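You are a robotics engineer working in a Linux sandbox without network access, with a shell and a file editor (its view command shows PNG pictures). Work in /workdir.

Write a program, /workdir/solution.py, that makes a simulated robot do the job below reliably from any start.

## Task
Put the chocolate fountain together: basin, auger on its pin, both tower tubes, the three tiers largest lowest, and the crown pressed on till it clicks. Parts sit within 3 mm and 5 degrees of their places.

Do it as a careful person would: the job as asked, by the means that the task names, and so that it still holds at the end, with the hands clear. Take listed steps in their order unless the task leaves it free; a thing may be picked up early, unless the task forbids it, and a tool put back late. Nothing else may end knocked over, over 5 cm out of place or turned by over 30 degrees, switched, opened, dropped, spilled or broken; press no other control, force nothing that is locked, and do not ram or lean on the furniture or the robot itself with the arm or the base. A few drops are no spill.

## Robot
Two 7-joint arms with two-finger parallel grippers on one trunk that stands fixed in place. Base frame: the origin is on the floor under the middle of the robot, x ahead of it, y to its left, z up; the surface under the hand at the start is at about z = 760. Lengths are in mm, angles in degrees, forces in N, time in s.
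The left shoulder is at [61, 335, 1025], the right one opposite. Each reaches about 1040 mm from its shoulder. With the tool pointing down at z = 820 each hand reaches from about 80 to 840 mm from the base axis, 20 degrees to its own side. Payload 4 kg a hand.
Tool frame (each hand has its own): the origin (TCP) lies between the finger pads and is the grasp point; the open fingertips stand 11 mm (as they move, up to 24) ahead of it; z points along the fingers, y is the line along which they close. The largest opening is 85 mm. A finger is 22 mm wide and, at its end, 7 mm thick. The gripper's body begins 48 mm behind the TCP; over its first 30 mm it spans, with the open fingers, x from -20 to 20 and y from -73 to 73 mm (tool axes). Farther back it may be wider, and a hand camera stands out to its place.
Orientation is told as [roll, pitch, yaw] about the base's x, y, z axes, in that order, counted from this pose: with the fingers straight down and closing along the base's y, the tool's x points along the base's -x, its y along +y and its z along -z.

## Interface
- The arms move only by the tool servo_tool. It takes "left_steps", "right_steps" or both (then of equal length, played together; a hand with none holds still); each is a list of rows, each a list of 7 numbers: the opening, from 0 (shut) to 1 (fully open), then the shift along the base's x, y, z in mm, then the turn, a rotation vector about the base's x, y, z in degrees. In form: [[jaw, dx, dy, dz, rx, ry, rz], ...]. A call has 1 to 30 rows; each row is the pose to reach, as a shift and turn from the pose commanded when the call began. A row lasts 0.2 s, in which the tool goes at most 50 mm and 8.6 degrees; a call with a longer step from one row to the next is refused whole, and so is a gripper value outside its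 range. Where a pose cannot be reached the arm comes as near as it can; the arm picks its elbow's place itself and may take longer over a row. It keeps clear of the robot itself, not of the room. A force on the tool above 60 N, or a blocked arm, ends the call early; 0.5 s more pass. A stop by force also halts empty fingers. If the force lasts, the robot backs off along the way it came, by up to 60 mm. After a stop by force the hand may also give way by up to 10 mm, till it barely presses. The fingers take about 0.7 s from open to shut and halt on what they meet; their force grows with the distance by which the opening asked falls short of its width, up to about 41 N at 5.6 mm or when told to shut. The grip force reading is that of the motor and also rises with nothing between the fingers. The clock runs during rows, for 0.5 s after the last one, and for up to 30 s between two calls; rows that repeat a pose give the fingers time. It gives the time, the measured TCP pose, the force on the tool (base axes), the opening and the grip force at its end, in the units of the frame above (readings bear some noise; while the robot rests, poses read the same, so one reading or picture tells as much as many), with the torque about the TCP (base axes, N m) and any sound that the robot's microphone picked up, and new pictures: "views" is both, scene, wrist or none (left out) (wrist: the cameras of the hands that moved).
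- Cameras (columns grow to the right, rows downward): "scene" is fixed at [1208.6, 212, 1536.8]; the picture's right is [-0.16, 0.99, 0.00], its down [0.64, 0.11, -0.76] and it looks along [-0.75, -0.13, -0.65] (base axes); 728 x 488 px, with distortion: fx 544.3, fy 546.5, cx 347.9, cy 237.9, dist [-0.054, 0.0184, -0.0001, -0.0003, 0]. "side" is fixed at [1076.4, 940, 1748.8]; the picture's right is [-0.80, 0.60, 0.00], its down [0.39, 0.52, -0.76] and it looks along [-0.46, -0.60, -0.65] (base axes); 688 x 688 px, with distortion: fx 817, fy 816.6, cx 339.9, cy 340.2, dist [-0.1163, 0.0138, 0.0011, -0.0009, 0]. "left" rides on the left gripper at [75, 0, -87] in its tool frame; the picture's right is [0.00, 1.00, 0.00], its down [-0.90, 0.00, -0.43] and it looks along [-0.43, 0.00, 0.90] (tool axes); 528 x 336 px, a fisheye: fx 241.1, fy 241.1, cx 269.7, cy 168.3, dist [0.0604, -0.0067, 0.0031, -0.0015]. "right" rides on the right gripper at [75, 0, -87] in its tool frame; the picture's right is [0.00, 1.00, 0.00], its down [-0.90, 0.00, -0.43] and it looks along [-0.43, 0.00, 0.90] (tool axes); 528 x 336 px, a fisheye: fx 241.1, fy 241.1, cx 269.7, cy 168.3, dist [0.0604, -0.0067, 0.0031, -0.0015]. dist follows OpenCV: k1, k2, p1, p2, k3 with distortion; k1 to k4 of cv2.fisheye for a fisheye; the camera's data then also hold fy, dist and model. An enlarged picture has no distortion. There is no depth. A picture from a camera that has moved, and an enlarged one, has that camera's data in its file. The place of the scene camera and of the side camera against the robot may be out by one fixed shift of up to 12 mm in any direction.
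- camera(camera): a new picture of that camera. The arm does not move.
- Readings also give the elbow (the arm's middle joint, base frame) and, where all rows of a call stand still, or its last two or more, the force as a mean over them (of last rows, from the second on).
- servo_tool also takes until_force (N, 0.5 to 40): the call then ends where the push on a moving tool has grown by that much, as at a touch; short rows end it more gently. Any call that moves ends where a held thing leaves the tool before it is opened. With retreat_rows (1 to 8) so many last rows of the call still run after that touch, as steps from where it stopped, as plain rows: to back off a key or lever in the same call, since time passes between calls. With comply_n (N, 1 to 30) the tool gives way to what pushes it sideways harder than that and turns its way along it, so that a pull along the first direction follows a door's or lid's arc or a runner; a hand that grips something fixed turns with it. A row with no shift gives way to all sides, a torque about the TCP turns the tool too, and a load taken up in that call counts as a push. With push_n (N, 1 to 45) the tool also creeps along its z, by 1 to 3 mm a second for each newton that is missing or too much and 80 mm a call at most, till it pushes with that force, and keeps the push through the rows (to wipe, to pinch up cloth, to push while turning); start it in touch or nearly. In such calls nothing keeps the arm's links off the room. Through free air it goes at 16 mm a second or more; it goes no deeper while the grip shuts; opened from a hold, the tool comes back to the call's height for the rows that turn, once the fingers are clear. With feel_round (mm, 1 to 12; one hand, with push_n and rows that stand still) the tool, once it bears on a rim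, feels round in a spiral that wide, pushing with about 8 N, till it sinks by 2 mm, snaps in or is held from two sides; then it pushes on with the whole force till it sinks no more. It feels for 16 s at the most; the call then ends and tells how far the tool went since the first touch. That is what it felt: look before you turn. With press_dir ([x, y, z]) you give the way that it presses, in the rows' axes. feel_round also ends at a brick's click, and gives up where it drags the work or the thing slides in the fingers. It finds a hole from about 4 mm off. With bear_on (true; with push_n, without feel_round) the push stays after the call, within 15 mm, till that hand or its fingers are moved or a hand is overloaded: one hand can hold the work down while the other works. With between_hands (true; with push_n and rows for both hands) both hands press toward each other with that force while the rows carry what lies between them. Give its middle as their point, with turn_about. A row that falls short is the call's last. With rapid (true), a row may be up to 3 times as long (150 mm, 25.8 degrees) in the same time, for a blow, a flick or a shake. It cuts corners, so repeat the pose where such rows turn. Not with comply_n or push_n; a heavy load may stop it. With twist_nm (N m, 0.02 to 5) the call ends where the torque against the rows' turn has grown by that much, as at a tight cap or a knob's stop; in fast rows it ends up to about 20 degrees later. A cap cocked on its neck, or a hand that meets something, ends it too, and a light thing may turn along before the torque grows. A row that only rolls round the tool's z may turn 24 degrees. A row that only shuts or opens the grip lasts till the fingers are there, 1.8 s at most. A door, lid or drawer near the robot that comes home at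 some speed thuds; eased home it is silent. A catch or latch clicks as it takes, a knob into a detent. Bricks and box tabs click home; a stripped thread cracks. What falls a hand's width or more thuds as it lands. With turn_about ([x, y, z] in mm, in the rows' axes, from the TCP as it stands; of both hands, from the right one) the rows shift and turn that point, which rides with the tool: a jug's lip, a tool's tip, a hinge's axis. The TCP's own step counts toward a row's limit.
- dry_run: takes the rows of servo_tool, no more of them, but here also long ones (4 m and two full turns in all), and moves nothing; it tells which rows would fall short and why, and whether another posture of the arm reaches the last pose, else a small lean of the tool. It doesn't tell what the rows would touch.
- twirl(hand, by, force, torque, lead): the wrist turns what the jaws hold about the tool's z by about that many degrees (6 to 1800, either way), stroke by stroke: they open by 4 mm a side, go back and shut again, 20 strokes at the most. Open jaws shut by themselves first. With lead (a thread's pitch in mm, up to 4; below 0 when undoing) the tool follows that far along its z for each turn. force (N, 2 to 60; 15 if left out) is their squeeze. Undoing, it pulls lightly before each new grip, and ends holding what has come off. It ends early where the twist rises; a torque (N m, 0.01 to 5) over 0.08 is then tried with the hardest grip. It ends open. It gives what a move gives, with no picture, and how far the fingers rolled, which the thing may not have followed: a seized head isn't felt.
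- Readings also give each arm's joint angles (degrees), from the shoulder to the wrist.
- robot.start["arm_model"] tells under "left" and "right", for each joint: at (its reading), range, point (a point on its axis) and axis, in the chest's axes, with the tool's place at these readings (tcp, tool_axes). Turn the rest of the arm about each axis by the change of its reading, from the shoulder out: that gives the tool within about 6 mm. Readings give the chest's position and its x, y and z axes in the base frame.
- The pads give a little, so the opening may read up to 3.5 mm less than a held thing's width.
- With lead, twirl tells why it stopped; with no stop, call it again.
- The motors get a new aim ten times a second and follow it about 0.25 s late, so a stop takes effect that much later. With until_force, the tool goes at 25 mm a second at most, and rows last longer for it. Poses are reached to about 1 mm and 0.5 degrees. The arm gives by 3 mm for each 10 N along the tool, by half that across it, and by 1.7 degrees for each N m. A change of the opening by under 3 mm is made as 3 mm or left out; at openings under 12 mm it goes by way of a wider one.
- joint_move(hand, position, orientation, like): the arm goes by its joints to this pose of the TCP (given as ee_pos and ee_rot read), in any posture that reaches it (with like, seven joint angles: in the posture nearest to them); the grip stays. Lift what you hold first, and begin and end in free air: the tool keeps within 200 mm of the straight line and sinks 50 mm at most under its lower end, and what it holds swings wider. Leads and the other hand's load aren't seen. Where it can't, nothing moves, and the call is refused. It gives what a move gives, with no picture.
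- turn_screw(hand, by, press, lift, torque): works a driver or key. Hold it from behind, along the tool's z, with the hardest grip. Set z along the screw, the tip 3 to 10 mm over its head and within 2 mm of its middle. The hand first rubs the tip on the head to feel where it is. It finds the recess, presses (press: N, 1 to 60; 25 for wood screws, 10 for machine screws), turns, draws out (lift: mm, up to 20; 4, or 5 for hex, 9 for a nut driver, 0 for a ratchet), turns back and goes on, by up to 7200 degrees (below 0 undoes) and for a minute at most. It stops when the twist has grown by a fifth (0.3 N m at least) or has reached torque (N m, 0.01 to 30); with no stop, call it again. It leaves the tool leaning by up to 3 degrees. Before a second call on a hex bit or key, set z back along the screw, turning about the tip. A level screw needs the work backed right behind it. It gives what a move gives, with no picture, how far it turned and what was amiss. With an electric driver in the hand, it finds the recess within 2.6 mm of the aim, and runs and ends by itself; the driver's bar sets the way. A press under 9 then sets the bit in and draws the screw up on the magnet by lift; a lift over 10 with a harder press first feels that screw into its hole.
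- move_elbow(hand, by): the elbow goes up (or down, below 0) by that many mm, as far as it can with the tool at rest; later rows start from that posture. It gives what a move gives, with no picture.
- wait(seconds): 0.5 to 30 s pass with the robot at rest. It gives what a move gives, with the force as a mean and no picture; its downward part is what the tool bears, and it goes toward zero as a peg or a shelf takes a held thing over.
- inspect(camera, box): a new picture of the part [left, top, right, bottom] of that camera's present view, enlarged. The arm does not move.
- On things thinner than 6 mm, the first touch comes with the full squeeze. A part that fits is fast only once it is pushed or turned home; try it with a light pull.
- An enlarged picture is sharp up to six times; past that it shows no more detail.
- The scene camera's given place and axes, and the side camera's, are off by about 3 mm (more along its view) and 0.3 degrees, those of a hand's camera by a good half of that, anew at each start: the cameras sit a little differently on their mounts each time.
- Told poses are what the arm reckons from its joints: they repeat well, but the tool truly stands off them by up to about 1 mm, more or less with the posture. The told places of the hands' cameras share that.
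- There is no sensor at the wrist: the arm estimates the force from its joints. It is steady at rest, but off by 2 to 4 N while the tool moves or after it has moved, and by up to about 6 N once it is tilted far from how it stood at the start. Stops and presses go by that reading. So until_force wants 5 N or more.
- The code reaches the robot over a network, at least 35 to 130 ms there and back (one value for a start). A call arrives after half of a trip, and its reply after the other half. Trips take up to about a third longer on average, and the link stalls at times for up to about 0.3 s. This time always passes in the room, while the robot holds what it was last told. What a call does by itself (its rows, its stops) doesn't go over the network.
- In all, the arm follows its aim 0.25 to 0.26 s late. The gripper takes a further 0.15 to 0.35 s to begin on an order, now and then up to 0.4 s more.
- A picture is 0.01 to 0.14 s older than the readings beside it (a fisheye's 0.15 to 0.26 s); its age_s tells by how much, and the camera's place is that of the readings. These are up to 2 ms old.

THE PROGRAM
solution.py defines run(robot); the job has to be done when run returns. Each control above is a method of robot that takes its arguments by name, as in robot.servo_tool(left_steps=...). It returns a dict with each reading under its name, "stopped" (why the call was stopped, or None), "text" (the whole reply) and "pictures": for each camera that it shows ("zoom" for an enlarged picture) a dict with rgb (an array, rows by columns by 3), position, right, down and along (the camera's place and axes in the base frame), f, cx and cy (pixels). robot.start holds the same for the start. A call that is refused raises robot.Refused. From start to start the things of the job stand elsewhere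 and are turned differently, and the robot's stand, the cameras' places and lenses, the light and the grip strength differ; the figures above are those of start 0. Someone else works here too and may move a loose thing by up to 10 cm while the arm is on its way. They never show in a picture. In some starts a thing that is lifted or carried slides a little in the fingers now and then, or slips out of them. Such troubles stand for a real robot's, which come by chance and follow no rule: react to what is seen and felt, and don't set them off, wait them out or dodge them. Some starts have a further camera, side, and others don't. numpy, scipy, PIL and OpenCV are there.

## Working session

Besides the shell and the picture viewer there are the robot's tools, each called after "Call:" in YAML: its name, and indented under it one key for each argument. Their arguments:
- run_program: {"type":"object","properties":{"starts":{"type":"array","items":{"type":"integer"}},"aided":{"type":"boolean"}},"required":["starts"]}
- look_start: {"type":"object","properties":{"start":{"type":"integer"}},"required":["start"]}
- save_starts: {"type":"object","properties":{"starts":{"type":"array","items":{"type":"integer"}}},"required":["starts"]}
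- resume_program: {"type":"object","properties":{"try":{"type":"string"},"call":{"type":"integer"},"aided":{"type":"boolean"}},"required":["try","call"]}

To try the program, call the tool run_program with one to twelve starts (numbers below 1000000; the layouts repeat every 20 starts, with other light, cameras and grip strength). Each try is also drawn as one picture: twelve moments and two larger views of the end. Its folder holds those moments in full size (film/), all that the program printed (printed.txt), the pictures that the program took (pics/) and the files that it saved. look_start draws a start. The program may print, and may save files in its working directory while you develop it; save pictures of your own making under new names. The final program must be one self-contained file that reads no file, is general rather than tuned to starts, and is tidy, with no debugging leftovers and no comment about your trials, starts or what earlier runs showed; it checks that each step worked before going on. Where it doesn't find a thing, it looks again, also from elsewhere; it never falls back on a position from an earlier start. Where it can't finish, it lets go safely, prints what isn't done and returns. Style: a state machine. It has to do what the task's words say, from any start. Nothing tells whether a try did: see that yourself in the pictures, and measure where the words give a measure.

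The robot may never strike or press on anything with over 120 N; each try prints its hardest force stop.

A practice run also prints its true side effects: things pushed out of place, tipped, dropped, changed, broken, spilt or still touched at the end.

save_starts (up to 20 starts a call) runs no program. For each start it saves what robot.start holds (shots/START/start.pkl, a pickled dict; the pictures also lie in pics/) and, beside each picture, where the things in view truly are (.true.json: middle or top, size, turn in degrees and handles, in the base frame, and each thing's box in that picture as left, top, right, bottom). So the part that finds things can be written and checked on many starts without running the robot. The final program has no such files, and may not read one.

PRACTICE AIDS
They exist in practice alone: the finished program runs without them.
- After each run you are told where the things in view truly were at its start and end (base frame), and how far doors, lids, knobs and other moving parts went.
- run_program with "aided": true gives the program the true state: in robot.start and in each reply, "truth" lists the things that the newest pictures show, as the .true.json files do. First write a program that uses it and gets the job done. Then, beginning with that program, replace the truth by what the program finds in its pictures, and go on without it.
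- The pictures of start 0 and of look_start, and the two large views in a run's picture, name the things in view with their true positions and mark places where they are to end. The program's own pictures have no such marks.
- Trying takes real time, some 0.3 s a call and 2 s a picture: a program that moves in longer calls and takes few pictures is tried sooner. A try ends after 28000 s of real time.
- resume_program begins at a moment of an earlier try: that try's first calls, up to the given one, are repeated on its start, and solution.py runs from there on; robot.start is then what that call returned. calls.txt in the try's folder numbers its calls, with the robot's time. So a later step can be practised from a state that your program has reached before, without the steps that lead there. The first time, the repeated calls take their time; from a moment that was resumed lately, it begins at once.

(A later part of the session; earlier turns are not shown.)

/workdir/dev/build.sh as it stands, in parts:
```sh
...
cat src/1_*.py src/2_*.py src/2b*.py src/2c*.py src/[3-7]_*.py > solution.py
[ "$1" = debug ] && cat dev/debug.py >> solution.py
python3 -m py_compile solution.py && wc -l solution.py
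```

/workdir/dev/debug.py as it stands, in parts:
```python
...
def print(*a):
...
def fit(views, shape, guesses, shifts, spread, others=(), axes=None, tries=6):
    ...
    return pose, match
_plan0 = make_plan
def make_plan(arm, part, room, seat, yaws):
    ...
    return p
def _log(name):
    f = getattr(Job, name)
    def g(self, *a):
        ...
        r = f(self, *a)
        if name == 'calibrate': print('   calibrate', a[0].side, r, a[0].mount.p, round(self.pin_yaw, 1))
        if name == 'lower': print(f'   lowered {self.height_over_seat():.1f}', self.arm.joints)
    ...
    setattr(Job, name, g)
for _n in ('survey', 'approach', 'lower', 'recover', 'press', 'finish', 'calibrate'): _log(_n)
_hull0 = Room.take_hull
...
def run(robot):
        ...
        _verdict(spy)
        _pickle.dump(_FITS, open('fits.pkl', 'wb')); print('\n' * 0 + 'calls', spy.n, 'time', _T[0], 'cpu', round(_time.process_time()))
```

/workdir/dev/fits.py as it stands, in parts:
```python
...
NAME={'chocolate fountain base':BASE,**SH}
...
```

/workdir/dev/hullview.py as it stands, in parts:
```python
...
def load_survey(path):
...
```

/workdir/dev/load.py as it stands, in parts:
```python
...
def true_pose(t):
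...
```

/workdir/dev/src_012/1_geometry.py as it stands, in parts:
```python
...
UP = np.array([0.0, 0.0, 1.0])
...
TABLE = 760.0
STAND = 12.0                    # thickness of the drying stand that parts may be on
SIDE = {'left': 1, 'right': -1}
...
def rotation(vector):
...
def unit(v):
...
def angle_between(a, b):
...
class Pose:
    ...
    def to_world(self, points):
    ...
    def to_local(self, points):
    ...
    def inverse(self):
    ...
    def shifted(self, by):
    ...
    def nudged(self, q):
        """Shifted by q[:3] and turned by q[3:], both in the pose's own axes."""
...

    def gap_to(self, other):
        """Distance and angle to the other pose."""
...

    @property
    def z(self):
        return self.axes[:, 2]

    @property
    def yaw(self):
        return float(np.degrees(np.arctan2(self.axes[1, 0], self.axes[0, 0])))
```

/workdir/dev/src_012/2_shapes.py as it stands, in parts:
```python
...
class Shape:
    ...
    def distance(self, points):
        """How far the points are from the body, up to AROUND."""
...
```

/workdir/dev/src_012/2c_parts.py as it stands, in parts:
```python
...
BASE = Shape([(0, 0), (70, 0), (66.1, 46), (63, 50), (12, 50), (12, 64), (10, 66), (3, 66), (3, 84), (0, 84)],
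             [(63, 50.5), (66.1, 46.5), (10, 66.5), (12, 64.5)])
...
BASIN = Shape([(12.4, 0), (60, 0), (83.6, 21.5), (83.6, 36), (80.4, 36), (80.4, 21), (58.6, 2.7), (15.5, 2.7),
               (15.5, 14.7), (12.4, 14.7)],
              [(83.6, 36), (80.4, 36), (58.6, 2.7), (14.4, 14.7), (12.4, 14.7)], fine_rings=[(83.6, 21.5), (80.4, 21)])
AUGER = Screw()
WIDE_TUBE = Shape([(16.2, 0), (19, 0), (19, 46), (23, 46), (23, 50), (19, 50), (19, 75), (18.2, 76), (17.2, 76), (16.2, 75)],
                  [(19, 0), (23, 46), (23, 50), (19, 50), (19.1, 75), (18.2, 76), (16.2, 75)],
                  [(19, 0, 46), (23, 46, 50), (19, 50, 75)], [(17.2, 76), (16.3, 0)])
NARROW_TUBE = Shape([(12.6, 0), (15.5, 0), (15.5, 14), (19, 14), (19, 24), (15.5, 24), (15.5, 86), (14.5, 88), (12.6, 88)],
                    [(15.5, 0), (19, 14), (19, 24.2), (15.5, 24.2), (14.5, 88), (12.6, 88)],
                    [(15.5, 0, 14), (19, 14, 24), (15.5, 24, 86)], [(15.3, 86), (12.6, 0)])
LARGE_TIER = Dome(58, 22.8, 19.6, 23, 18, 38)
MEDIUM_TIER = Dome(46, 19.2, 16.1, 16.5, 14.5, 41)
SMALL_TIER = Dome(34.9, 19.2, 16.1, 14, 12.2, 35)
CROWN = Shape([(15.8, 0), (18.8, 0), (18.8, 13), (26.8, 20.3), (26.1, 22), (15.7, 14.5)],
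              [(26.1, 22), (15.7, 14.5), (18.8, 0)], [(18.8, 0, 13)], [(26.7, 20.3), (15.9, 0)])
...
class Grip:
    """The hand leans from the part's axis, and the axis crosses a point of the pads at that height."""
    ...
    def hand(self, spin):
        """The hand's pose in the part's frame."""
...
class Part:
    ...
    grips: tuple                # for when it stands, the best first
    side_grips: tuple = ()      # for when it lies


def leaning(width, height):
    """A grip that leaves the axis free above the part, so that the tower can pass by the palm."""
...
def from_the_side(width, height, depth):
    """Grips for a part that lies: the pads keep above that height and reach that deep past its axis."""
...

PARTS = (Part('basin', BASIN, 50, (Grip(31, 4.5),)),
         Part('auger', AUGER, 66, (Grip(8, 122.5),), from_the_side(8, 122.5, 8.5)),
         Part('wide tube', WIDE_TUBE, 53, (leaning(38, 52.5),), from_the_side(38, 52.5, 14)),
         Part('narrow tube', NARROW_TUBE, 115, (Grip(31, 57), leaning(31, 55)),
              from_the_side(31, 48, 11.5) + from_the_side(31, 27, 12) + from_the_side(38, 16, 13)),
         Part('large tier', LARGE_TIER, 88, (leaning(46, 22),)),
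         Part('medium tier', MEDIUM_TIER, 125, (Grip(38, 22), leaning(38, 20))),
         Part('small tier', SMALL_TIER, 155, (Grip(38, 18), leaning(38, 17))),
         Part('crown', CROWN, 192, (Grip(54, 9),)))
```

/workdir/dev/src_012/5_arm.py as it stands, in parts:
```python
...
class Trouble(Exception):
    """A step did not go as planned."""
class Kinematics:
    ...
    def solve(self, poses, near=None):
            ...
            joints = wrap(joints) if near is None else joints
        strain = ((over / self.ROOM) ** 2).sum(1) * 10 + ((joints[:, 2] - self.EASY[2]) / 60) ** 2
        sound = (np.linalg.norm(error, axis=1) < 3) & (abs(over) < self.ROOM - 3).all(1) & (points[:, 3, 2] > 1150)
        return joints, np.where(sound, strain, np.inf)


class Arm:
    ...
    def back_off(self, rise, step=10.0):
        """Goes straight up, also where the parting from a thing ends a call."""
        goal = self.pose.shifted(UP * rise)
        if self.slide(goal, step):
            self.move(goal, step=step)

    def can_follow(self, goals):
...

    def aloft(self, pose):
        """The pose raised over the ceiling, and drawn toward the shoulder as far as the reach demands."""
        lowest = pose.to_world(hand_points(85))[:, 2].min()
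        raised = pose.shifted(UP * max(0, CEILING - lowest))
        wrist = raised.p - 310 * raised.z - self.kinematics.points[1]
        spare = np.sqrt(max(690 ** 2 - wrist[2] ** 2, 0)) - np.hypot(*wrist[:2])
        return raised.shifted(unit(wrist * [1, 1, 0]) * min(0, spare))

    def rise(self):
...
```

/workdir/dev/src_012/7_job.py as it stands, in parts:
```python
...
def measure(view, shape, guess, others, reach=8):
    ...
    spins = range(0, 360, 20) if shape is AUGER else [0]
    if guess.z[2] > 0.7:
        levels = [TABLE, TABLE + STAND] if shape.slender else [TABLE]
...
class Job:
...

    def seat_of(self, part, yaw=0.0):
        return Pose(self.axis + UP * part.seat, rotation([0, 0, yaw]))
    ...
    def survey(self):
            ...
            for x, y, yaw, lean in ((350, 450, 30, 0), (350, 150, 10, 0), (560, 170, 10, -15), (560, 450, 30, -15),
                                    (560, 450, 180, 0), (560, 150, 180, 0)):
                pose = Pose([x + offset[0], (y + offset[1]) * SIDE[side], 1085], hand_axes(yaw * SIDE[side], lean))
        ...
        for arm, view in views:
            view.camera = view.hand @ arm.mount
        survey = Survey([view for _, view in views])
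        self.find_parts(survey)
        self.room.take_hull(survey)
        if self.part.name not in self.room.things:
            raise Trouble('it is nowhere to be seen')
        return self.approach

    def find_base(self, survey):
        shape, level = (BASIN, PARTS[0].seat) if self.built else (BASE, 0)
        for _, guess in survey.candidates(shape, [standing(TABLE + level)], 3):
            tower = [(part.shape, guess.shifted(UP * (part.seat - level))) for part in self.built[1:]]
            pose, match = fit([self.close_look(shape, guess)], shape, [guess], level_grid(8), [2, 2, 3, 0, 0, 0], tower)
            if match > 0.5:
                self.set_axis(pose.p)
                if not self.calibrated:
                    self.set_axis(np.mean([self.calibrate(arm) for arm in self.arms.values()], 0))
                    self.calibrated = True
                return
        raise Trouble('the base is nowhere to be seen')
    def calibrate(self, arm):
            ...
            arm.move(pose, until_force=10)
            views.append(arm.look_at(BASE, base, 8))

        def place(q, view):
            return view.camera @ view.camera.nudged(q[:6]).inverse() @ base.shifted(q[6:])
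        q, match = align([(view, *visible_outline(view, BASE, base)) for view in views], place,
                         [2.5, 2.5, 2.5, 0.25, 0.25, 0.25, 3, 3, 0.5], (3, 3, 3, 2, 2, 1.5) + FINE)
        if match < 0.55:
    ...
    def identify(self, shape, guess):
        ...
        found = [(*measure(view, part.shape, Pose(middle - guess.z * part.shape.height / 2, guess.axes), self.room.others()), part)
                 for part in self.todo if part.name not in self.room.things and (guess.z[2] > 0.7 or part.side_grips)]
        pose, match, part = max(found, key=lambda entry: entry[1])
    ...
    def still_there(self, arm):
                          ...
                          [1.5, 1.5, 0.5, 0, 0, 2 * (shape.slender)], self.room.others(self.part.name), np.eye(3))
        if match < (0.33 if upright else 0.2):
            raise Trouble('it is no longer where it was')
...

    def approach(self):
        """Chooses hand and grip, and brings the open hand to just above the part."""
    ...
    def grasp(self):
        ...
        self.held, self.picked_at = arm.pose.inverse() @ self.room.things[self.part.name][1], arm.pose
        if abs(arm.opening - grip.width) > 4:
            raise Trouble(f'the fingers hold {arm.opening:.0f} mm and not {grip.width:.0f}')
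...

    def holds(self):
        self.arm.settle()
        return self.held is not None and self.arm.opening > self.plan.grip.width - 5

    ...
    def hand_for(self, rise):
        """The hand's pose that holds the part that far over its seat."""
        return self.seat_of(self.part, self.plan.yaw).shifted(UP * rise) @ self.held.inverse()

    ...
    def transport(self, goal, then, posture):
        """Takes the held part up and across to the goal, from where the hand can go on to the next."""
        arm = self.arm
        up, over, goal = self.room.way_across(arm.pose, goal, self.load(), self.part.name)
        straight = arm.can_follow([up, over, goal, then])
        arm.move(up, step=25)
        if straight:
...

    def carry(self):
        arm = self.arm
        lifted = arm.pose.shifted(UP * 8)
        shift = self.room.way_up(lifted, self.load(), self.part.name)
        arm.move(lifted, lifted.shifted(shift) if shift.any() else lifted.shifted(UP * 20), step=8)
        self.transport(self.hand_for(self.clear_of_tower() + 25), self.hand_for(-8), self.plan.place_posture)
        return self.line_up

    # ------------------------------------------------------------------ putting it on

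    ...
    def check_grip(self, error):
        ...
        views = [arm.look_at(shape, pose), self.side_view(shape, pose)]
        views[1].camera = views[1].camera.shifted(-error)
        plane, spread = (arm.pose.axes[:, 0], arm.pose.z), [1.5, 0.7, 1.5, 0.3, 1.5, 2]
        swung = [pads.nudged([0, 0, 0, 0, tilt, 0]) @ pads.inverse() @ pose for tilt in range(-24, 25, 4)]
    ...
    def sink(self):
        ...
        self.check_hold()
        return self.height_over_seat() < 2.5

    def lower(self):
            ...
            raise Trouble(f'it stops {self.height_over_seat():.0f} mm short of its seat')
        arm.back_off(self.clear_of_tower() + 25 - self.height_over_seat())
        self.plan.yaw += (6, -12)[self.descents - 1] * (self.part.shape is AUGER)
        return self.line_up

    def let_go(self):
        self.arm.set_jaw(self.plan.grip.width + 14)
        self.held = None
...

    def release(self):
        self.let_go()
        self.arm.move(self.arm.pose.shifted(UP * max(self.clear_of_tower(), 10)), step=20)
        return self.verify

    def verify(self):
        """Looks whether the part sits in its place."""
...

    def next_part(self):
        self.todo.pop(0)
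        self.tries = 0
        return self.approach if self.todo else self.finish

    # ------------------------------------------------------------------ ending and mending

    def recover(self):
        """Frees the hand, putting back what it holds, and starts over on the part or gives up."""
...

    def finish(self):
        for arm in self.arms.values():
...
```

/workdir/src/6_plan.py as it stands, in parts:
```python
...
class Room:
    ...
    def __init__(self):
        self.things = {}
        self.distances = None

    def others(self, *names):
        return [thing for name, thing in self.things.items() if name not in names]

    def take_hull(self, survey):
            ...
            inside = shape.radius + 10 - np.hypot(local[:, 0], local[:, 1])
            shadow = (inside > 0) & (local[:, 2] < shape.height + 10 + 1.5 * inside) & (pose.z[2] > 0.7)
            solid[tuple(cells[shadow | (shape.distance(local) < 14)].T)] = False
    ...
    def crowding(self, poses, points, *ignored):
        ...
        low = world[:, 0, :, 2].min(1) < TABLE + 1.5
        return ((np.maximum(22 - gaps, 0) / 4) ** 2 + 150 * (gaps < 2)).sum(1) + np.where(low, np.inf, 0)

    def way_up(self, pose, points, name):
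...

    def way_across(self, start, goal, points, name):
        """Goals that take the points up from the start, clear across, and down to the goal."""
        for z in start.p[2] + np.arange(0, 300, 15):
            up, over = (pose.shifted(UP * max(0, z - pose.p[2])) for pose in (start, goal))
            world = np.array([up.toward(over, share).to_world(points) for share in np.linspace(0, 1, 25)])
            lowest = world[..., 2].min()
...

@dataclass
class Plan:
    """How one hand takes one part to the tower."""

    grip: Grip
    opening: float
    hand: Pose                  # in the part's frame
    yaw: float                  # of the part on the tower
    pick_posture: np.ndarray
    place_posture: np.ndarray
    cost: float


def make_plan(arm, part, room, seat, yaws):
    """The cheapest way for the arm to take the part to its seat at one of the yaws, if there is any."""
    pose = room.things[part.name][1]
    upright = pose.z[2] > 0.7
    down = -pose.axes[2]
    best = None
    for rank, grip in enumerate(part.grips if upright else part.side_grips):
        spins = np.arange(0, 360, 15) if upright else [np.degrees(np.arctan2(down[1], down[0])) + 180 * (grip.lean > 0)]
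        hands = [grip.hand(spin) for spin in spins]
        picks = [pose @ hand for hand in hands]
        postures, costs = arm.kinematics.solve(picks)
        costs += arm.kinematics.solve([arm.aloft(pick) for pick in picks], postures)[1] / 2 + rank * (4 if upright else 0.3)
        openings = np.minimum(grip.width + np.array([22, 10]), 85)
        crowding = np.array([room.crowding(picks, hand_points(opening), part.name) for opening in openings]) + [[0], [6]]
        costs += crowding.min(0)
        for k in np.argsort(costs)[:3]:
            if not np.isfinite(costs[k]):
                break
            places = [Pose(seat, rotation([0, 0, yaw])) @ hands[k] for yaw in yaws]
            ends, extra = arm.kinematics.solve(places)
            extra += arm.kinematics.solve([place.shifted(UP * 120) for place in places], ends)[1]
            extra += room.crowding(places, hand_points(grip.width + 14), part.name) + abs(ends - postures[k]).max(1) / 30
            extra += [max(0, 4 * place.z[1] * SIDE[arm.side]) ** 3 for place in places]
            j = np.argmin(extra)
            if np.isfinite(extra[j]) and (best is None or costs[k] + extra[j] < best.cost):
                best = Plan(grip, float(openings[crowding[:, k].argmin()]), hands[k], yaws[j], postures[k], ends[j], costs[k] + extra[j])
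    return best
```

```bash
cd /workdir && python3 - <<'E'
def sub(s,a,b,n=1):
    assert s.count(a)>=1,a
    return s.replace(a,b) if n==0 else s.replace(a,b,n)
p='src/2c_parts.py'; s=open(p).read()
s=sub(s,'''    side_grips: tuple = ()      # for when it lies
''','''    side_grips: tuple = ()      # for when it lies
    spare_grips: tuple = ()     # only fit for setting it down elsewhere
''')
a=s.index("PARTS = (")
s=s[:a]+'''PARTS = (Part('basin', BASIN, 50, (Grip(31, 4.5),)),
         Part('auger', AUGER, 66, (Grip(8, 122.5), leaning(8, 122.5)), from_the_side(8, 122.5, 8.5)),
         Part('wide tube', WIDE_TUBE, 53, (leaning(38, 52.5),), from_the_side(38, 52.5, 14), (Grip(38, 54),)),
         Part('narrow tube', NARROW_TUBE, 115, (Grip(31, 57), leaning(31, 55)),
              from_the_side(31, 48, 11.5) + from_the_side(31, 27, 12) + from_the_side(38, 16, 13)),
         Part('large tier', LARGE_TIER, 87, (leaning(46, 22),), (), (Grip(46, 24),)),
         Part('medium tier', MEDIUM_TIER, 126, (Grip(38, 22), leaning(38, 20))),
         Part('small tier', SMALL_TIER, 156, (Grip(38, 18), leaning(38, 17))),
         Part('crown', CROWN, 192.5, (Grip(54, 9), Grip(54, 13, 25, 0, 4))))
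FLAT_ON_CROWN = Grip(39, CROWN.height + 11, 89, 0, 14)      # the fingers' sides lie across its rim


'''
open(p,'w').write(s)

p='src/5_arm.py'; s=open(p).read()
s=sub(s,'''        strain = ((over / self.ROOM) ** 2).sum(1) * 10 + ((joints[:, 2] - self.EASY[2]) / 60) ** 2
''','''        stretch = np.maximum(40 - abs(joints[:, 3]), 0)
        strain = ((over / self.ROOM) ** 2).sum(1) * 10 + ((joints[:, 2] - self.EASY[2]) / 60) ** 2 + (stretch / 5) ** 2
''')
s=sub(s,'''        """Goes straight up, also where the parting from a thing ends a call."""
        goal = self.pose.shifted(UP * rise)
        if self.slide(goal, step):
            self.move(goal, step=step)
''','''        """Goes straight up, also where the arm has to unbend first or the parting from a thing ends a call."""
        goal = self.pose.shifted(UP * rise)
        if self.slide(goal, step) or self.pose.gap_to(goal)[0] > 3:
            self.move(goal, step=step)
''')
s=sub(s,'''    def aloft(self, pose):
        """The pose raised over the ceiling, and drawn toward the shoulder as far as the reach demands."""
        lowest = pose.to_world(hand_points(85))[:, 2].min()
        raised = pose.shifted(UP * max(0, CEILING - lowest))
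        wrist = raised.p - 310 * raised.z - self.kinematics.points[1]
        spare = np.sqrt(max(690 ** 2 - wrist[2] ** 2, 0)) - np.hypot(*wrist[:2])
        return raised.shifted(unit(wrist * [1, 1, 0]) * min(0, spare))
''','''    def within_reach(self, pose):
        """The pose, drawn toward the shoulder as far as the reach demands."""
        wrist = pose.p - 310 * pose.z - self.kinematics.points[1]
        spare = np.sqrt(max(700 ** 2 - wrist[2] ** 2, 0)) - np.hypot(*wrist[:2])
        return pose.shifted(unit(wrist * [1, 1, 0]) * min(0, spare))

    def aloft(self, pose):
        """The pose raised over the ceiling."""
        lowest = pose.to_world(hand_points(85))[:, 2].min()
        return self.within_reach(pose.shifted(UP * max(0, CEILING - lowest)))
''')
open(p,'w').write(s)

p='src/6_plan.py'; s=open(p).read()
s=sub(s,'''        self.things = {}
        self.distances = None
''','''        self.things = {}
        self.distances = None
        self.blocked = []       # poses that a hand could not get down to
        self.cleared = []       # middle and radius of where parts stood on the bare table
''')
s=sub(s,'''        return ((np.maximum(22 - gaps, 0) / 4) ** 2 + 150 * (gaps < 2)).sum(1) + np.where(low, np.inf, 0)
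''','''        blocked = [any(pose.gap_to(other)[0] < 20 and min(abs(np.diag(pose.axes.T @ other.axes))) > 0.9 for other in self.blocked)
                   for pose in poses]
        return ((np.maximum(22 - gaps, 0) / 4) ** 2 + 150 * (gaps < 2)).sum(1) + 150 * np.array(blocked) + np.where(low, np.inf, 0)

    def free_spots(self, part):
        """Places where the part could be set down with room all round it."""
        spots = [middle + rotation([0, 0, yaw]) @ [radius - part.shape.radius - 15, 0, 0]
                 for middle, radius in self.cleared if radius > part.shape.radius + 15 for yaw in range(0, 360, 60)]
        return [spot for spot in spots if self.clearances(spot + part.shape.surface, part.name).min() > 45]
''')
s=sub(s,'''    def way_across(self, start, goal, points, name):
        """Goals that take the points up from the start, clear across, and down to the goal."""
        for z in start.p[2] + np.arange(0, 300, 15):
            up, over = (pose.shifted(UP * max(0, z - pose.p[2])) for pose in (start, goal))
''','''    def way_across(self, arm, goal, points, name):
        """Goals that take the points up from where the hand is, clear across, and down to the goal."""
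        for z in arm.pose.p[2] + np.arange(0, 300, 15):
            up, over = (arm.within_reach(pose.shifted(UP * max(0, z - pose.p[2]))) for pose in (arm.pose, goal))
''')
a=s.index("@dataclass\nclass Plan")
s=s[:a]+'''@dataclass
class Plan:
    """How one hand takes one part to one place."""

    arm: Arm
    grip: Grip
    opening: float
    hand: Pose                  # in the part's frame
    goal: Pose                  # of the part
    pick_posture: np.ndarray
    place_posture: np.ndarray
    cramped: float              # how much of the cost comes from what is round the part
    cost: float
    aside: bool = False


def arrivals(arm, poses, rise):
    """Postures and costs for coming down to the poses from that rise, best from the arm's own side."""
    postures, costs = arm.kinematics.solve(poses)
    costs += arm.kinematics.solve([pose.shifted(UP * rise) for pose in poses], postures)[1]
    return postures, costs + [max(0, 4 * pose.z[1] * SIDE[arm.side]) ** 3 for pose in poses]


def plans_for(arm, part, grips, room, goals, rise):
    """Ways for the arm to take the part to one of the goals, to which it comes down from that rise."""
    pose = room.things[part.name][1]
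    down = -pose.axes[2]
    for rank, grip in enumerate(grips):
        spins = np.arange(0, 360, 15) if pose.upright else [np.degrees(np.arctan2(down[1], down[0])) + 180 * (grip.lean > 0)]
        hands = [grip.hand(spin) for spin in spins]
        picks = [pose @ hand for hand in hands]
        postures, costs = arm.kinematics.solve(picks)
        costs += arm.kinematics.solve([pick.shifted(UP * 70) for pick in picks], postures)[1] / 2
        costs += arm.kinematics.solve([arm.aloft(pick) for pick in picks], postures)[1] / 2 + rank * (4 if pose.upright else 0.3)
        openings = np.minimum(grip.width + np.array([22, 10]), 85)
        crowding = np.array([room.crowding(picks, hand_points(opening), part.name) for opening in openings]) + [[0], [6]]
        costs += crowding.min(0)
        for k in np.argsort(costs)[:3]:
            if np.isfinite(costs[k]):
                places = [goal @ hands[k] for goal in goals]
                ends, extra = arrivals(arm, places, rise)
                extra += room.crowding(places, hand_points(grip.width + 14), part.name) + abs(ends - postures[k]).max(1) / 30
                j = np.argmin(extra)
                if np.isfinite(extra[j]):
                    yield Plan(arm, grip, float(openings[crowding[:, k].argmin()]), hands[k], goals[j], postures[k], ends[j],
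                               crowding[:, k].min(), costs[k] + extra[j])


'''
open(p,'w').write(s)

p='src/1_geometry.py'; s=open(p).read()
s=sub(s,'''    @property
    def yaw(self):''','''    @property
    def upright(self):
        return self.z[2] > 0.7

    @property
    def yaw(self):''')
open(p,'w').write(s)
p='src/6_plan.py'; s=open(p).read()
s=sub(s,"& (pose.z[2] > 0.7)","& pose.upright")
open(p,'w').write(s)

p='src/7_job.py'; s=open(p).read()
s=sub(s,"if guess.z[2] > 0.7:","if guess.upright:")
s=sub(s,"(guess.z[2] > 0.7 or part.side_grips)","(guess.upright or part.side_grips)")
s=sub(s,'''        upright = pose.z[2] > 0.7
        turns = [0] if upright else [-4, 0, 4]''','''        turns = [0] if pose.upright else [-4, 0, 4]''')
s=sub(s,"if match < (0.33 if upright else 0.2)","if match < (0.33 if pose.upright else 0.2)")
s=sub(s,'''(560, 450, 180, 0), (560, 150, 180, 0)):''','''(660, 310, 20, -20), (560, 450, 180, 0), (560, 150, 180, 0)):''')
s=sub(s,'''        self.find_parts(survey)
        self.room.take_hull(survey)
        if self.part.name not in self.room.things:
            raise Trouble('it is nowhere to be seen')
        return self.approach
''','''        self.find_parts(survey)
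        survey.layers.clear()
        self.room.take_hull(survey)
        return self.approach if self.part.name in self.room.things else self.search_tower

    def search_tower(self):
        """Looks for the part on the tower, in its seat or caught higher up."""
        part = self.part
        spins = self.pin_yaw + np.arange(0, 360, 30) if part.shape is AUGER else [0]
        guesses = [self.seat_of(part, spin).shifted(UP * rise) for rise in np.arange(0, self.clear_of_tower() + 2, 3) for spin in spins]
        view = self.close_look(part.shape, guesses[len(guesses) // 2])
        pose, match = fit([view], part.shape, guesses, level_grid(3), [1.5, 1.5, 2, 3, 3, 10], self.room.others(part.name))
        if match < 0.42:
            raise Trouble('it is nowhere to be seen')
        self.room.things[part.name] = (part.shape, pose)
        return self.verify if self.seated(pose) else self.approach
''')
s=sub(s,'''            views.append(arm.look_at(BASE, base, 8))
''','''            views.append(arm.look_at(BASE, base, 8))
            views[-1].doubt = 1.0
''')
s=sub(s,"(3, 3, 3, 2, 2, 1.5) + FINE)","ROUGH + FINE)")
s=sub(s,'''            view.camera = view.hand @ arm.mount
        base = base''','''            view.camera, view.doubt = view.hand @ arm.mount, 0.0
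        base = base''')
a=s.index("    def approach(self):"); b=s.index("    def holds(self):")
s=s[:a]+'''    def cheapest(self, grips, goals, rise):
        """The best plan of both arms; one that reaches over into the other's half counts for less."""
        near = self.arm_for(self.room.things[self.part.name][1].p)
        plans = [plan for arm in self.arms.values() if goals for plan in plans_for(arm, self.part, grips, self.room, goals, rise)]
        return min(plans, key=lambda plan: plan.cost + 60 * (plan.arm is not near), default=None)

    def choose_plan(self):
        """Straight to the tower if there is room for the grip which that takes, and else to a free spot first."""
        part = self.part
        pose = self.room.things[part.name][1]
        grips = part.grips if pose.upright else part.side_grips
        seats = [self.seat_of(part, self.pin_yaw + yaw) for yaw in range(0, 360, 90 if part.shape is AUGER else 15)]
        plan = self.cheapest(grips, seats, self.clear_of_tower() + 25)
        if (plan is None or plan.cramped > 120) and not self.on_axis(pose.p) and self.tries < self.TRIES:
            spots = [Pose(spot, rotation([0, 0, yaw])) for spot in self.room.free_spots(part) for yaw in range(0, 360, 45)]
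            aside = self.cheapest(grips + part.spare_grips * pose.upright, spots, 40)
            if aside and (plan is None or aside.cramped + 60 < plan.cramped):
                plan, aside.aside = aside, True
        if plan is None:
            raise Trouble('neither hand can take it')
        return plan

    def approach(self):
        """Chooses hand and grip, and brings the open hand to just above the part."""
        if self.part.name not in self.room.things:
            return self.survey
        self.plan = self.choose_plan()
        arm = self.use(self.plan.arm)
        arm.fly(self.room.things[self.part.name][1] @ self.plan.hand, self.plan.pick_posture)
        arm.set_jaw(85)
        arm.move(self.still_there(arm).shifted(UP * 70), step=25)
        return self.grasp

    def grasp(self):
        arm, grip = self.arm, self.plan.grip
        pick = self.still_there(arm)
        arm.set_jaw(self.plan.opening)
        arm.move(pick.shifted(UP * 45))
        if arm.slide(pick, 10, until_force=7):
            self.room.blocked.append(pick)
            raise Trouble('the fingers met something on their way down to it')
        if arm.pose.gap_to(self.still_there(arm))[0] > 4:
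            raise Trouble('it is not between the fingers')
        arm.set_jaw(0)
        shape, pose = self.room.things[self.part.name]
        self.descents = 0
        self.held, self.picked_at = arm.pose.inverse() @ pose, arm.pose
        if abs(arm.opening - grip.width) > 4:
            raise Trouble(f'the fingers hold {arm.opening:.0f} mm and not {grip.width:.0f}')
        if pose.upright and pose.p[2] < TABLE + STAND / 2:
            self.room.cleared.append((np.array([*pose.p[:2], TABLE]), shape.radius))
        return self.carry

'''+s[b:]
s=sub(s,"return self.seat_of(self.part, self.plan.yaw).shifted(UP * rise) @ self.held.inverse()","return self.seat_of(self.part, self.plan.goal.yaw).shifted(UP * rise) @ self.held.inverse()")
s=sub(s,"self.room.way_across(arm.pose, goal,","self.room.way_across(arm, goal,")
a=s.index("    def carry(self):"); b=s.index("    # ------------------------------------------------------------------ putting it on")
s=s[:a]+'''    def lift(self):
        """Lifts the held part off what it stands on, and out from under what overhangs it."""
        arm = self.arm
        if self.on_axis(arm.pose.to_world(self.held.p)):
            arm.back_off(max(0, self.clear_of_tower() + 25 - self.height_over_seat()))
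            return
        lifted = arm.pose.shifted(UP * 8)
        shift = self.room.way_up(lifted, self.load(), self.part.name)
        arm.move(lifted, lifted.shifted(shift) if shift.any() else lifted.shifted(UP * 20), step=8)
        self.picked_at = self.picked_at.shifted(shift)

    def set_down(self):
        """Lowers the held part until it stands on something, and lets go of it."""
        arm = self.arm
        drop = (arm.pose @ self.held).to_world(self.part.shape.surface)[:, 2].min() - TABLE
        arm.slide(arm.pose.shifted(-UP * (drop + 10)), 8, until_force=6)
        self.room.things[self.part.name] = (self.part.shape, arm.pose @ self.held)
        self.let_go()

    def carry(self):
        self.lift()
        if self.plan.aside:
            goal = self.plan.goal @ self.held.inverse()
            self.transport(goal.shifted(UP * 30), goal, self.plan.place_posture)
            self.set_down()
            self.tries += 1
            return self.approach
        self.transport(self.hand_for(self.clear_of_tower() + 25), self.hand_for(-8), self.plan.place_posture)
        return self.line_up

'''+s[b:]
s=sub(s,'''        views[1].camera = views[1].camera.shifted(-error)
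''','''        views[1].camera, views[1].doubt = views[1].camera.shifted(-error), 0.7
''')
s=sub(s,'''        return self.height_over_seat() < 2.5
''','''        return self.height_over_seat() < 2.5 or (self.part.shape is CROWN and 'snap' in self.arm.sounds)
''')
s=sub(s,'''        arm.back_off(self.clear_of_tower() + 25 - self.height_over_seat())
        self.plan.yaw += (6, -12)[self.descents - 1] * (self.part.shape is AUGER)
''','''        self.lift()
        if self.part.shape is AUGER:
            self.plan.goal = self.plan.goal.nudged([0, 0, 0, 0, 0, (6, -12)[self.descents - 1]])
''')
a=s.index("    def verify(self):"); b=s.index("    def next_part(self):")
s=s[:a]+'''    def seated(self, pose):
        off = pose.p - self.seat_of(self.part).p
        return np.hypot(*off[:2]) < 2.8 and abs(off[2]) < 2.8 and angle_between(pose.z, UP) < 4

    def verify(self):
        """Looks whether the part sits in its place."""
        part, arm = self.part, self.arm
        seat = self.seat_of(part, self.room.things[part.name][1].yaw)
        arm.rise()
        arm.set_jaw(85)
        view = self.close_look(part.shape, seat, arm)
        pose, match = fit([view], part.shape, [seat], level_grid(3), [1.5, 1.5, 2, 1.5, 1.5, 3], self.room.others(part.name))
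        self.room.things[part.name] = (part.shape, pose)
        if match < 0.3 or not self.seated(pose):
            raise Trouble('it does not sit in its place')
        return self.press if part.shape is CROWN and not self.clicked else self.next_part

    def press(self):
        """Lays the fingers flat across the crown and presses, a little harder each time, till it clicks."""
        crown = Pose(self.room.things[self.part.name][1].p)
        poses = [crown @ FLAT_ON_CROWN.hand(spin) for spin in range(0, 360, 15)]
        crowding = self.room.crowding(poses, hand_points(FLAT_ON_CROWN.width), self.part.name)
        ways = [(cost + crowded + 20 * (arm is not self.arm), arm, pose, posture) for arm in self.arms.values()
                for pose, crowded, posture, cost in zip(poses, crowding, *arrivals(arm, poses, 130))]
        _, arm, pose, posture = min(ways, key=lambda way: way[0])
        self.use(arm).fly(pose, posture)
        arm.set_jaw(FLAT_ON_CROWN.width)
        arm.move(pose.shifted(UP * 15), step=25)
        if not arm.slide(pose.shifted(-UP * 8), 4, until_force=8):
            raise Trouble('the fingers do not meet it')
        for force in (15, 25, 35, 45):
            if not self.clicked:
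                arm.play([arm.row(arm.pose)] * 12, push_n=force, press_dir=[0, 0, -1])
        for _ in range(3):
            if not self.clicked and arm.force[2] < 52:
                arm.slide(arm.pose.shifted(-UP * 1.5), 0.5)
        arm.back_off(40)
        if not self.clicked:
            raise Trouble('it has not clicked')
        return self.verify

'''+s[b:]
s=sub(s,"(self.part.shape is CROWN and 'snap' in self.arm.sounds)","self.clicked")
s=sub(s,'''        arm = self.arm
        arm.sounds = ''
        if self.sink():''','''        arm = self.arm
        for each in self.arms.values():
            each.sounds = ''
        if self.sink():''')
s=sub(s,'''    def seat_of(self''','''    @property
    def clicked(self):
        return self.part.shape is CROWN and any('snap' in arm.sounds for arm in self.arms.values())

    def on_axis(self, point):
        return np.hypot(*(point - self.axis)[:2]) < 20

    def seat_of(self''')
s=sub(s,'''    def release(self):
        self.let_go()
''','''    def release(self):
        self.room.things[self.part.name] = (self.part.shape, self.arm.pose @ self.held)
        self.let_go()
''')
a=s.index("    def recover(self):"); b=s.index("    def finish(self):")
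s=s[:a]+'''    def take_back(self):
        """Brings the held part back over where it was taken, if the hand can get there."""
        arm = self.arm
        try:
            if np.hypot(*(arm.pose.p - self.picked_at.p)[:2]) > 5:
                self.lift()
                self.transport(self.picked_at.shifted(UP * 30), self.picked_at, self.plan.pick_posture)
        except Trouble as trouble:
            print(f'{self.part.name}: {trouble}')

    def recover(self):
        """Frees the hand, putting back what it holds, and starts over on the part or gives up."""
        if self.held is not None and self.holds():
            self.take_back()
            self.set_down()
        elif self.held is not None:
            self.let_go()
        for arm in self.arms.values():
            arm.rise()
        return self.survey if self.todo and self.tries < self.TRIES else self.finish

'''+s[b:]
s=sub(s,'''        if abs(arm.opening - grip.width) > 4:''','''        if abs(arm.opening - grip.width) > 4:''')
s=sub(s,'''        lifted = arm.pose.shifted(UP * 8)
        shift = self.room.way_up(lifted, self.load(), self.part.name)
        arm.move(lifted, lifted.shifted(shift) if shift.any() else lifted.shifted(UP * 20), step=8)
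        self.picked_at = self.picked_at.shifted(shift)
''','''        lifted = arm.pose.shifted(UP * 8)
        shift = self.room.way_up(lifted, self.load(), self.part.name)
        arm.move(lifted, lifted.shifted(shift) if shift.any() else lifted.shifted(UP * 20), step=8)
        self.picked_at = self.picked_at.shifted(shift)
''')
s=sub(s,'''        return self.held is not None and self.arm.opening >''','''        return self.arm.opening >''')
open(p,'w').write(s)

p='dev/debug.py'; s=open(p).read()
a=s.index("_plan0 = make_plan"); b=s.index("def _log(name)")
s=s[:a]+s[b:]
s=sub(s,"        if name == 'calibrate'","        if name == 'choose_plan': print('   plan', r.arm.side, tuple(round(float(x)) for x in r.grip.__dict__.values()), r.opening, 'ASIDE ' + str(r.goal.p) if r.aside else '', r.pick_posture.round(), r.place_posture.round(), round(r.cramped), round(r.cost))\n        if name == 'calibrate'")
s=sub(s,"'finish', 'calibrate'): _log","'finish', 'calibrate', 'choose_plan'): _log")
s=sub(s,"'cpu', round(_time.process_time()))","'cpu', round(_time.process_time()), 'MB', __import__('resource').getrusage(0).ru_maxrss // 1024)")
open(p,'w').write(s)
E
sh dev/build.sh debug; python3 -m pyflakes solution.py 2>/dev/null | head
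```

```text
1536 solution.py
```

```bash
cd /workdir && python3 - <<'E'
def sub(s,a,b,n=1):
    assert s.count(a)>=1,a
    return s.replace(a,b,n)
p='src/7_job.py'; s=open(p).read()
a=s.index("    def lift(self):"); b=s.index("    def set_down(self):")
s=s[:a]+'''    def lift_off_tower(self):
        if self.on_axis(self.arm.pose.to_world(self.held.p)):
            self.arm.back_off(max(0, self.clear_of_tower() + 25 - self.height_over_seat()))

'''+s[b:]
s=sub(s,'''        self.lift()
        if self.plan.aside:''','''        """Lifts the part, out from under what may overhang it, and takes it to the tower or the free spot."""
        arm = self.arm
        self.lift_off_tower()
        lifted = arm.pose.shifted(UP * 8)
        shift = self.room.way_up(lifted, self.load(), self.part.name)
        arm.move(lifted, lifted.shifted(shift) if shift.any() else lifted.shifted(UP * 20), step=8)
        self.picked_at = self.picked_at.shifted(shift)
        if self.plan.aside:''')
s=s.replace("self.lift()","self.lift_off_tower()")
s=sub(s,'''        for each in self.arms.values():
            each.sounds = ''
''','')
s=sub(s,'''        self.tries = 0
        return self.approach if''','''        self.tries = 0
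        for arm in self.arms.values():
            arm.sounds = ''
        return self.approach if''')
s=sub(s,"self.arm.set_jaw(self.plan.grip.width + 14)","self.arm.set_jaw(max(self.arm.opening, self.plan.grip.width) + 14)")
open(p,'w').write(s)
E
grep -h heard runs/012*/log.txt | cut -c1-150
cat > dev/t21.py <<'E'
from hullview import *
import json,time
def truth(s):
    T={}
    for f in glob.glob(f'/workdir/shots/{s}/pics/*.true.json'):
        d=json.load(open(f))
        for t in (d if isinstance(d,list) else d.get('things',d)): T[t['name']]=t
    return T
if not os.path.exists('hull43.npy'):
    D,S=load_survey(sorted(glob.glob('../runs/012_start43/survey*.pkl'))[0])
    R=Room(); R.things={k:(NAME[n],Pose(p,a)) for k,(n,p,a) in D['things'].items()}; R.take_hull(S); np.save('hull43.npy',R.distances<0)
H=np.load('hull43.npy')
NM={id(v):k for k,v in SH.items()}
class Rb: pass
def job(s):
    r=Rb(); r.start=pickle.load(open(f'/workdir/shots/{s}/start.pkl','rb')); J=Job(r); T=truth(s)
    b=np.array(T['chocolate fountain base']['centre'][:2])
    solid=ndimage.shift(H,[*np.round((b-[455,20])/6),0],order=0)
    pts=np.moveaxis(np.indices(solid.shape),0,-1)*6+[*Survey.CORNER,TABLE+6]
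    solid&=~((pts[...,0]<b[0]+115)&(pts[...,1]<b[1]-80))
    st=T['drying stand']; loc=Pose(st['centre'],rotation([0,0,st['yaw']])).to_local(pts)
    solid|=(abs(loc[...,0])<92)&(abs(loc[...,1])<30)&(pts[...,2]<790)
    J.set_axis(b)
    for p in PARTS:
        t=T[NM[id(p.shape)]]
        if t['tilt']>30: pose=lying(p.shape,t['yaw']+LY).shifted([*t['centre'][:2],0])
        else: pose=true_pose(t)
        J.room.things[p.name]=(p.shape,pose); solid&=p.shape.distance(pose.to_local(pts))>14
    J.room.distances=(ndimage.distance_transform_edt(~solid)-.5)*6
    return J
LY=0
def play(J,verbose=False):
    out=[]
    while J.todo:
        part=J.part
        try: p=J.choose_plan()
        except Trouble as e: out.append(f'{part.name[:4]} NONE'); p=None
        if p:
            out.append(f"{part.name[:4]} {p.arm.side[0]}{p.grip.lean:.0f} {p.cramped:.0f}/{p.cost:.0f}"+('ASIDE' if p.aside else ''))
            pose=J.room.things[part.name][1]
            if pose.upright and pose.p[2]<766: J.room.cleared.append((pose.p,part.shape.radius))
            if p.aside: J.room.things[part.name]=(part.shape,p.goal); J.tries+=1; continue
        J.todo.pop(0); J.tries=0; J.set_axis(J.axis)
    return ' | '.join(out)
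if __name__=='__main__':
    for s in map(int,sys.argv[1:]):
        t0=time.time(); print(s,play(job(s)),round(time.time()-t0),flush=True)
E
cd dev; python3 t21.py 14 >/dev/null; python3 t21.py 0 1 2 3 4 5 6 7 8 9 > a.txt & python3 t21.py 10 11 12 13 14 15 16 17 18 19 > b.txt; wait; cat a.txt b.txt
```

```text
   #515 servo_tool [404.8, 71.5, 995.3] F [-0.3, -3.3, 15.1] w 42.4 ['heard: snap']
   #430 servo_tool [454.4, 22.8, 994.5] F [-1.9, -4.5, 34.9] w 44.0 ['heard: snap']
   #426 servo_tool [404.7, 23.1, 994.4] F [-4.7, -1.7, 24.3] w 44.4 ['heard: snap']
   #494 servo_tool [455.7, 71.1, 1068.5] F [1.2, -0.3, -2.1] w 44.9 ['heard: thud, thud']
   #495 joint_move [455.0, -221.0, 1122.0] F [-0.4, 2.4, 1.3] w 44.9 ['heard: thud, thud, thud']
   #426 servo_tool [505.6, -29.2, 995.0] F [-1.6, -2.6, 24.6] w 43.7 ['heard: snap']
   #572 servo_tool [405.6, 70.4, 994.7] F [-4.1, -3.2, 34.8] w 43.7 ['heard: snap']
0 basi l0 0/17 | auge r0 0/1 | wide r45 0/12 | narr r0 0/10 | larg l45 0/38 | medi r45 0/23 | smal r0 0/21 | crow r0 0/3 9
1 basi l0 0/17 | auge r0 0/1 | wide r45 0/12 | narr r0 0/9 | larg l45 0/38 | medi r45 0/23 | smal r0 0/22 | crow r0 0/3 9
2 basi l0 0/17 | auge r0 0/1 | wide r45 0/12 | narr r0 0/10 | larg l45 0/38 | medi r45 0/23 | smal r0 0/22 | crow r0 0/3 11
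3 basi l0 0/17 | auge r0 0/1 | wide r45 0/12 | narr r0 0/9 | larg l45 0/38 | medi r45 0/23 | smal r0 0/22 | crow r0 0/3 10
4 basi l0 0/17 | auge r0 0/1 | wide r45 0/12 | narr r-75 4/21 | larg l45 0/38 | medi r45 0/23 | smal r0 0/22 | crow r0 0/3 10
10 basi l0 0/17 | auge r0 0/1 | wide r45 0/12 | narr r90 0/22 | larg l45 0/38 | medi r45 0/23 | smal r0 0/21 | crow r0 0/3 9
11 basi l0 0/17 | auge r0 0/3 | wide r45 4/15 | narr r45 0/12 | larg l45 0/38 | medi r45 0/24 | smal r0 0/26 | crow r0 0/6 9
12 basi l0 0/17 | auge r0 0/1 | wide r45 0/11 | narr r0 0/9 | larg l45 0/38 | medi r45 0/24 | smal r0 0/22 | crow r0 0/3 9
13 basi l0 0/17 | auge r0 0/1 | wide r45 0/12 | narr r0 0/9 | larg l45 0/38 | medi r45 0/23 | smal r0 0/22 | crow r0 0/3 9Traceback (most recent call last):
  File "/workdir/dev/t21.py", line 47, in <module>
    t0=time.time(); print(s,play(job(s)),round(time.time()-t0),flush=True)
                            ~~~~^^^^^^^^
  File "/workdir/dev/t21.py", line 36, in play
    try: p=J.choose_plan()
           ~~~~~~~~~~~~~^^
  File "/workdir/src/7_job.py", line 244, in choose_plan
    aside = self.cheapest(grips + part.spare_grips * pose.upright, spots, 40)
                                  ~~~~~~~~~~~~~~~~~^~~~~~~~~~~~~~
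TypeError: can't multiply sequence by non-int of type 'numpy.bool'
Traceback (most recent call last):
  File "/workdir/dev/t21.py", line 47, in <module>
    t0=time.time(); print(s,play(job(s)),round(time.time()-t0),flush=True)
                            ~~~~^^^^^^^^
  File "/workdir/dev/t21.py", line 36, in play
    try: p=J.choose_plan()
           ~~~~~~~~~~~~~^^
  File "/workdir/src/7_job.py", line 244, in choose_plan
    aside = self.cheapest(grips + part.spare_grips * pose.upright, spots, 40)
                                  ~~~~~~~~~~~~~~~~~^~~~~~~~~~~~~~
TypeError: can't multiply sequence by non-int of type 'numpy.bool'
Traceback (most recent call last):
  File "/workdir/dev/t21.py", line 47, in <module>
    t0=time.time(); print(s,play(job(s)),round(time.time()-t0),flush=True)
                                 ~~~^^^
  File "/workdir/dev/t21.py", line 21, in job
    st=T['drying stand']; loc=Pose(st['centre'],rotation([0,0,st['yaw']])).to_local(pts)
       ~^^^^^^^^^^^^^^^^
KeyError: 'drying stand'
```

```bash
cd /workdir && sed -i 's/        return self.z\[2\] > 0.7/        return bool(self.z[2] > 0.7)/' src/1_geometry.py && cd dev && python3 - <<'E'
s=open('t21.py').read()
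s=s.replace("st=T['drying stand'];","st=T.get('drying stand',dict(centre=[b[0]+65,b[1]-220,773],yaw=-90));")
open('t21.py','w').write(s)
E
cat > t22.py <<'E'
from t21 import *
import t21
rng=np.random.default_rng(int(sys.argv[1]))
for s in range(int(sys.argv[1])%2,20,2):
    J=job(s); out=[]
    while J.todo:
        part=J.part; shape,pose0=J.room.things[part.name]
        for rep in range(2):
            for _ in range(200):
                d=rotation([0,0,rng.uniform(0,360)])@[rng.uniform(50,100),0,0]
                pose=Pose([*(pose0.p+d)[:2],TABLE]) if pose0.upright else pose0.shifted(d)
                if shape.slender and rep: pose=lying(shape,rng.uniform(0,360)).shifted([*(pose0.p+d)[:2],0])
                if J.room.clearances(pose.to_world(shape.surface),part.name).min()>8 and pose.p[0]>J.axis[0]-150: break
            J.room.things[part.name]=(shape,pose)
            try: p=J.choose_plan()
            except Trouble: p=None
            if not p or p.aside or p.cost>70 or p.arm is not J.arm_for(pose.p):
                print(s,part.name,'up' if pose.upright else f'lying {np.degrees(np.arctan2(pose.z[1],pose.z[0])):.0f}',(pose.to_world(UP*shape.height/2)-J.axis)[:2].round(),p and f"{p.arm.side[0]}{p.grip.lean:.0f} {p.cramped:.0f}/{p.cost:.0f}"+('ASIDE' if p.aside else ''),flush=True)
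        if pose0.upright and pose0.p[2]<766: J.room.cleared.append((pose0.p,shape.radius))
        J.todo.pop(0); J.set_axis(J.axis)
E
python3 t21.py 5 6 7 8 9 > a.txt & python3 t21.py 14 15 16 17 18 19 > b.txt; wait; cat a.txt b.txt;  python3 t22.py 0 > a.txt & python3 t22.py 1 > b.txt; wait; cat a.txt b.txt
```

```text
5 basi l0 0/17 | auge r0 0/1 | wide r45 0/12 | narr r0 0/9 | larg l45 0/38 | medi r45 0/23 | smal r0 0/22 | crow r0 0/3 11
6 basi l0 22/39 | auge r0 0/1 | wide r45 0/12 | narr r0 0/9 | larg l45 0/38 | medi r45 0/23 | smal r0 0/22 | crow r0 0/3 9
7 basi l0 0/17 | auge r0 0/1 | wide r45 0/12 | narr r0 0/9 | larg l45 0/38 | medi r45 0/24 | smal r0 0/22 | crow r0 0/3 10
8 basi l0 0/17 | auge r0 0/1 | wide r45 0/11 | narr r45 0/14 | larg l45 0/39 | medi r45 0/23 | smal r0 0/23 | crow r0 0/3 10
9 basi l0 0/17 | auge r0 0/1 | wide r45 0/11 | narr r0 0/9 | larg l45 0/39 | medi r45 0/23 | smal r0 0/21 | crow r0 0/3 13
14 basi l0 0/17 | auge r0 0/1 | wide r45 200/211 | narr r0 0/9 | larg l45 0/38 | medi r45 0/23 | smal r0 0/21 | crow r0 0/3 11
15 basi l0 13/30 | auge r0 0/1 | wide r45 0/12 | narr r75 2/19 | larg l45 0/38 | medi r45 0/23 | smal r0 0/22 | crow r0 0/3 11
16 basi l0 0/17 | auge r0 0/1 | wide r75 1/12 | narr r0 0/10 | larg l45 0/38 | medi r45 0/23 | smal r0 0/22 | crow r0 0/3 11
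17 basi l0 0/17 | auge r0 0/1 | wide r45 0/12 | narr r0 0/10 | larg l45 0/38 | medi r45 0/23 | smal r0 0/22 | crow r0 0/3 10
18 basi l0 0/17 | auge r0 0/1 | wide r45 0/12 | narr r0 0/9 | larg l45 0/38 | medi r45 0/23 | smal r0 0/23 | crow r0 0/5 12
19 basi l0 0/17 | auge r0 0/1 | wide r45 0/12 | narr r0 0/9 | larg l45 0/38 | medi r45 0/23 | smal r0 0/21 | crow r0 0/3 10
0 auger lying -152 [ 51. -80.] r-60 371/375
2 auger lying 116 [106. -97.] r60 360/366
2 wide tube lying -88 [ 153. -376.] r-60 189/197
2 narrow tube lying -149 [-114. -422.] None
4 auger lying 105 [ 104. -128.] r90 222/227ASIDE
4 narrow tube lying 178 [  22. -338.] r-75 202/215
6 basin up [ 84. 242.] l0 183/200
6 auger lying -51 [ 112. -119.] r90 28/33ASIDE
6 wide tube lying -88 [ 128. -255.] r-60 368/376
6 narrow tube lying -92 [   2. -261.] r-75 219/231
8 basin up [ 91. 229.] l0 189/206
8 auger lying -60 [ 116. -130.] r60 189/192
8 wide tube lying -99 [ 120. -214.] r-60 189/197
10 auger lying 54 [ 146. -141.] r90 189/196ASIDE
10 wide tube lying 75 [  93. -362.] r75 183/191
10 narrow tube lying -24 [ 175. -338.] r90 189/214
12 wide tube lying -92 [  -7. -255.] r-75 206/216
16 auger lying 26 [ 29. -71.] r90 369/385
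16 wide tube lying 26 [  93. -420.] r75 189/200
16 wide tube lying 8 [ 152. -358.] r75 189/201
18 basin up [ 71. 185.] l0 189/206
18 auger lying 107 [ -16. -138.] r60 363/368
18 narrow tube lying -22 [  40. -310.] r60 189/201
1 auger lying -85 [ 109. -120.] r90 25/30ASIDE
3 basin up [ 94. 182.] l0 189/206
5 basin up [-118.  240.] r0 0/17
5 basin up [-111.  294.] r0 0/18
5 auger lying 80 [ 150. -213.] r75 189/195
5 wide tube lying 113 [ 149. -295.] r60 189/196
7 basin up [ 89. 231.] l0 189/206
7 auger lying -129 [ 72. -60.] l60 374/378
7 wide tube lying 9 [ 100. -464.] r75 189/202
9 basin up [ 76. 207.] l0 189/206
9 narrow tube lying 49 [ 180. -355.] r75 176/190
11 basin up [ 91. 188.] l0 189/206
13 wide tube lying 141 [  22. -333.] r60 191/198
15 auger lying -73 [ 108. -132.] r-60 189/193
15 narrow tube lying 60 [ 234. -343.] r75 189/202
17 auger lying 99 [ 118. -172.] r90 190/204
19 basin up [ 86. 205.] l0 189/206
19 auger lying -91 [ 110. -188.] r-75 202/206
19 wide tube lying 94 [ 121. -250.] r60 188/195
```

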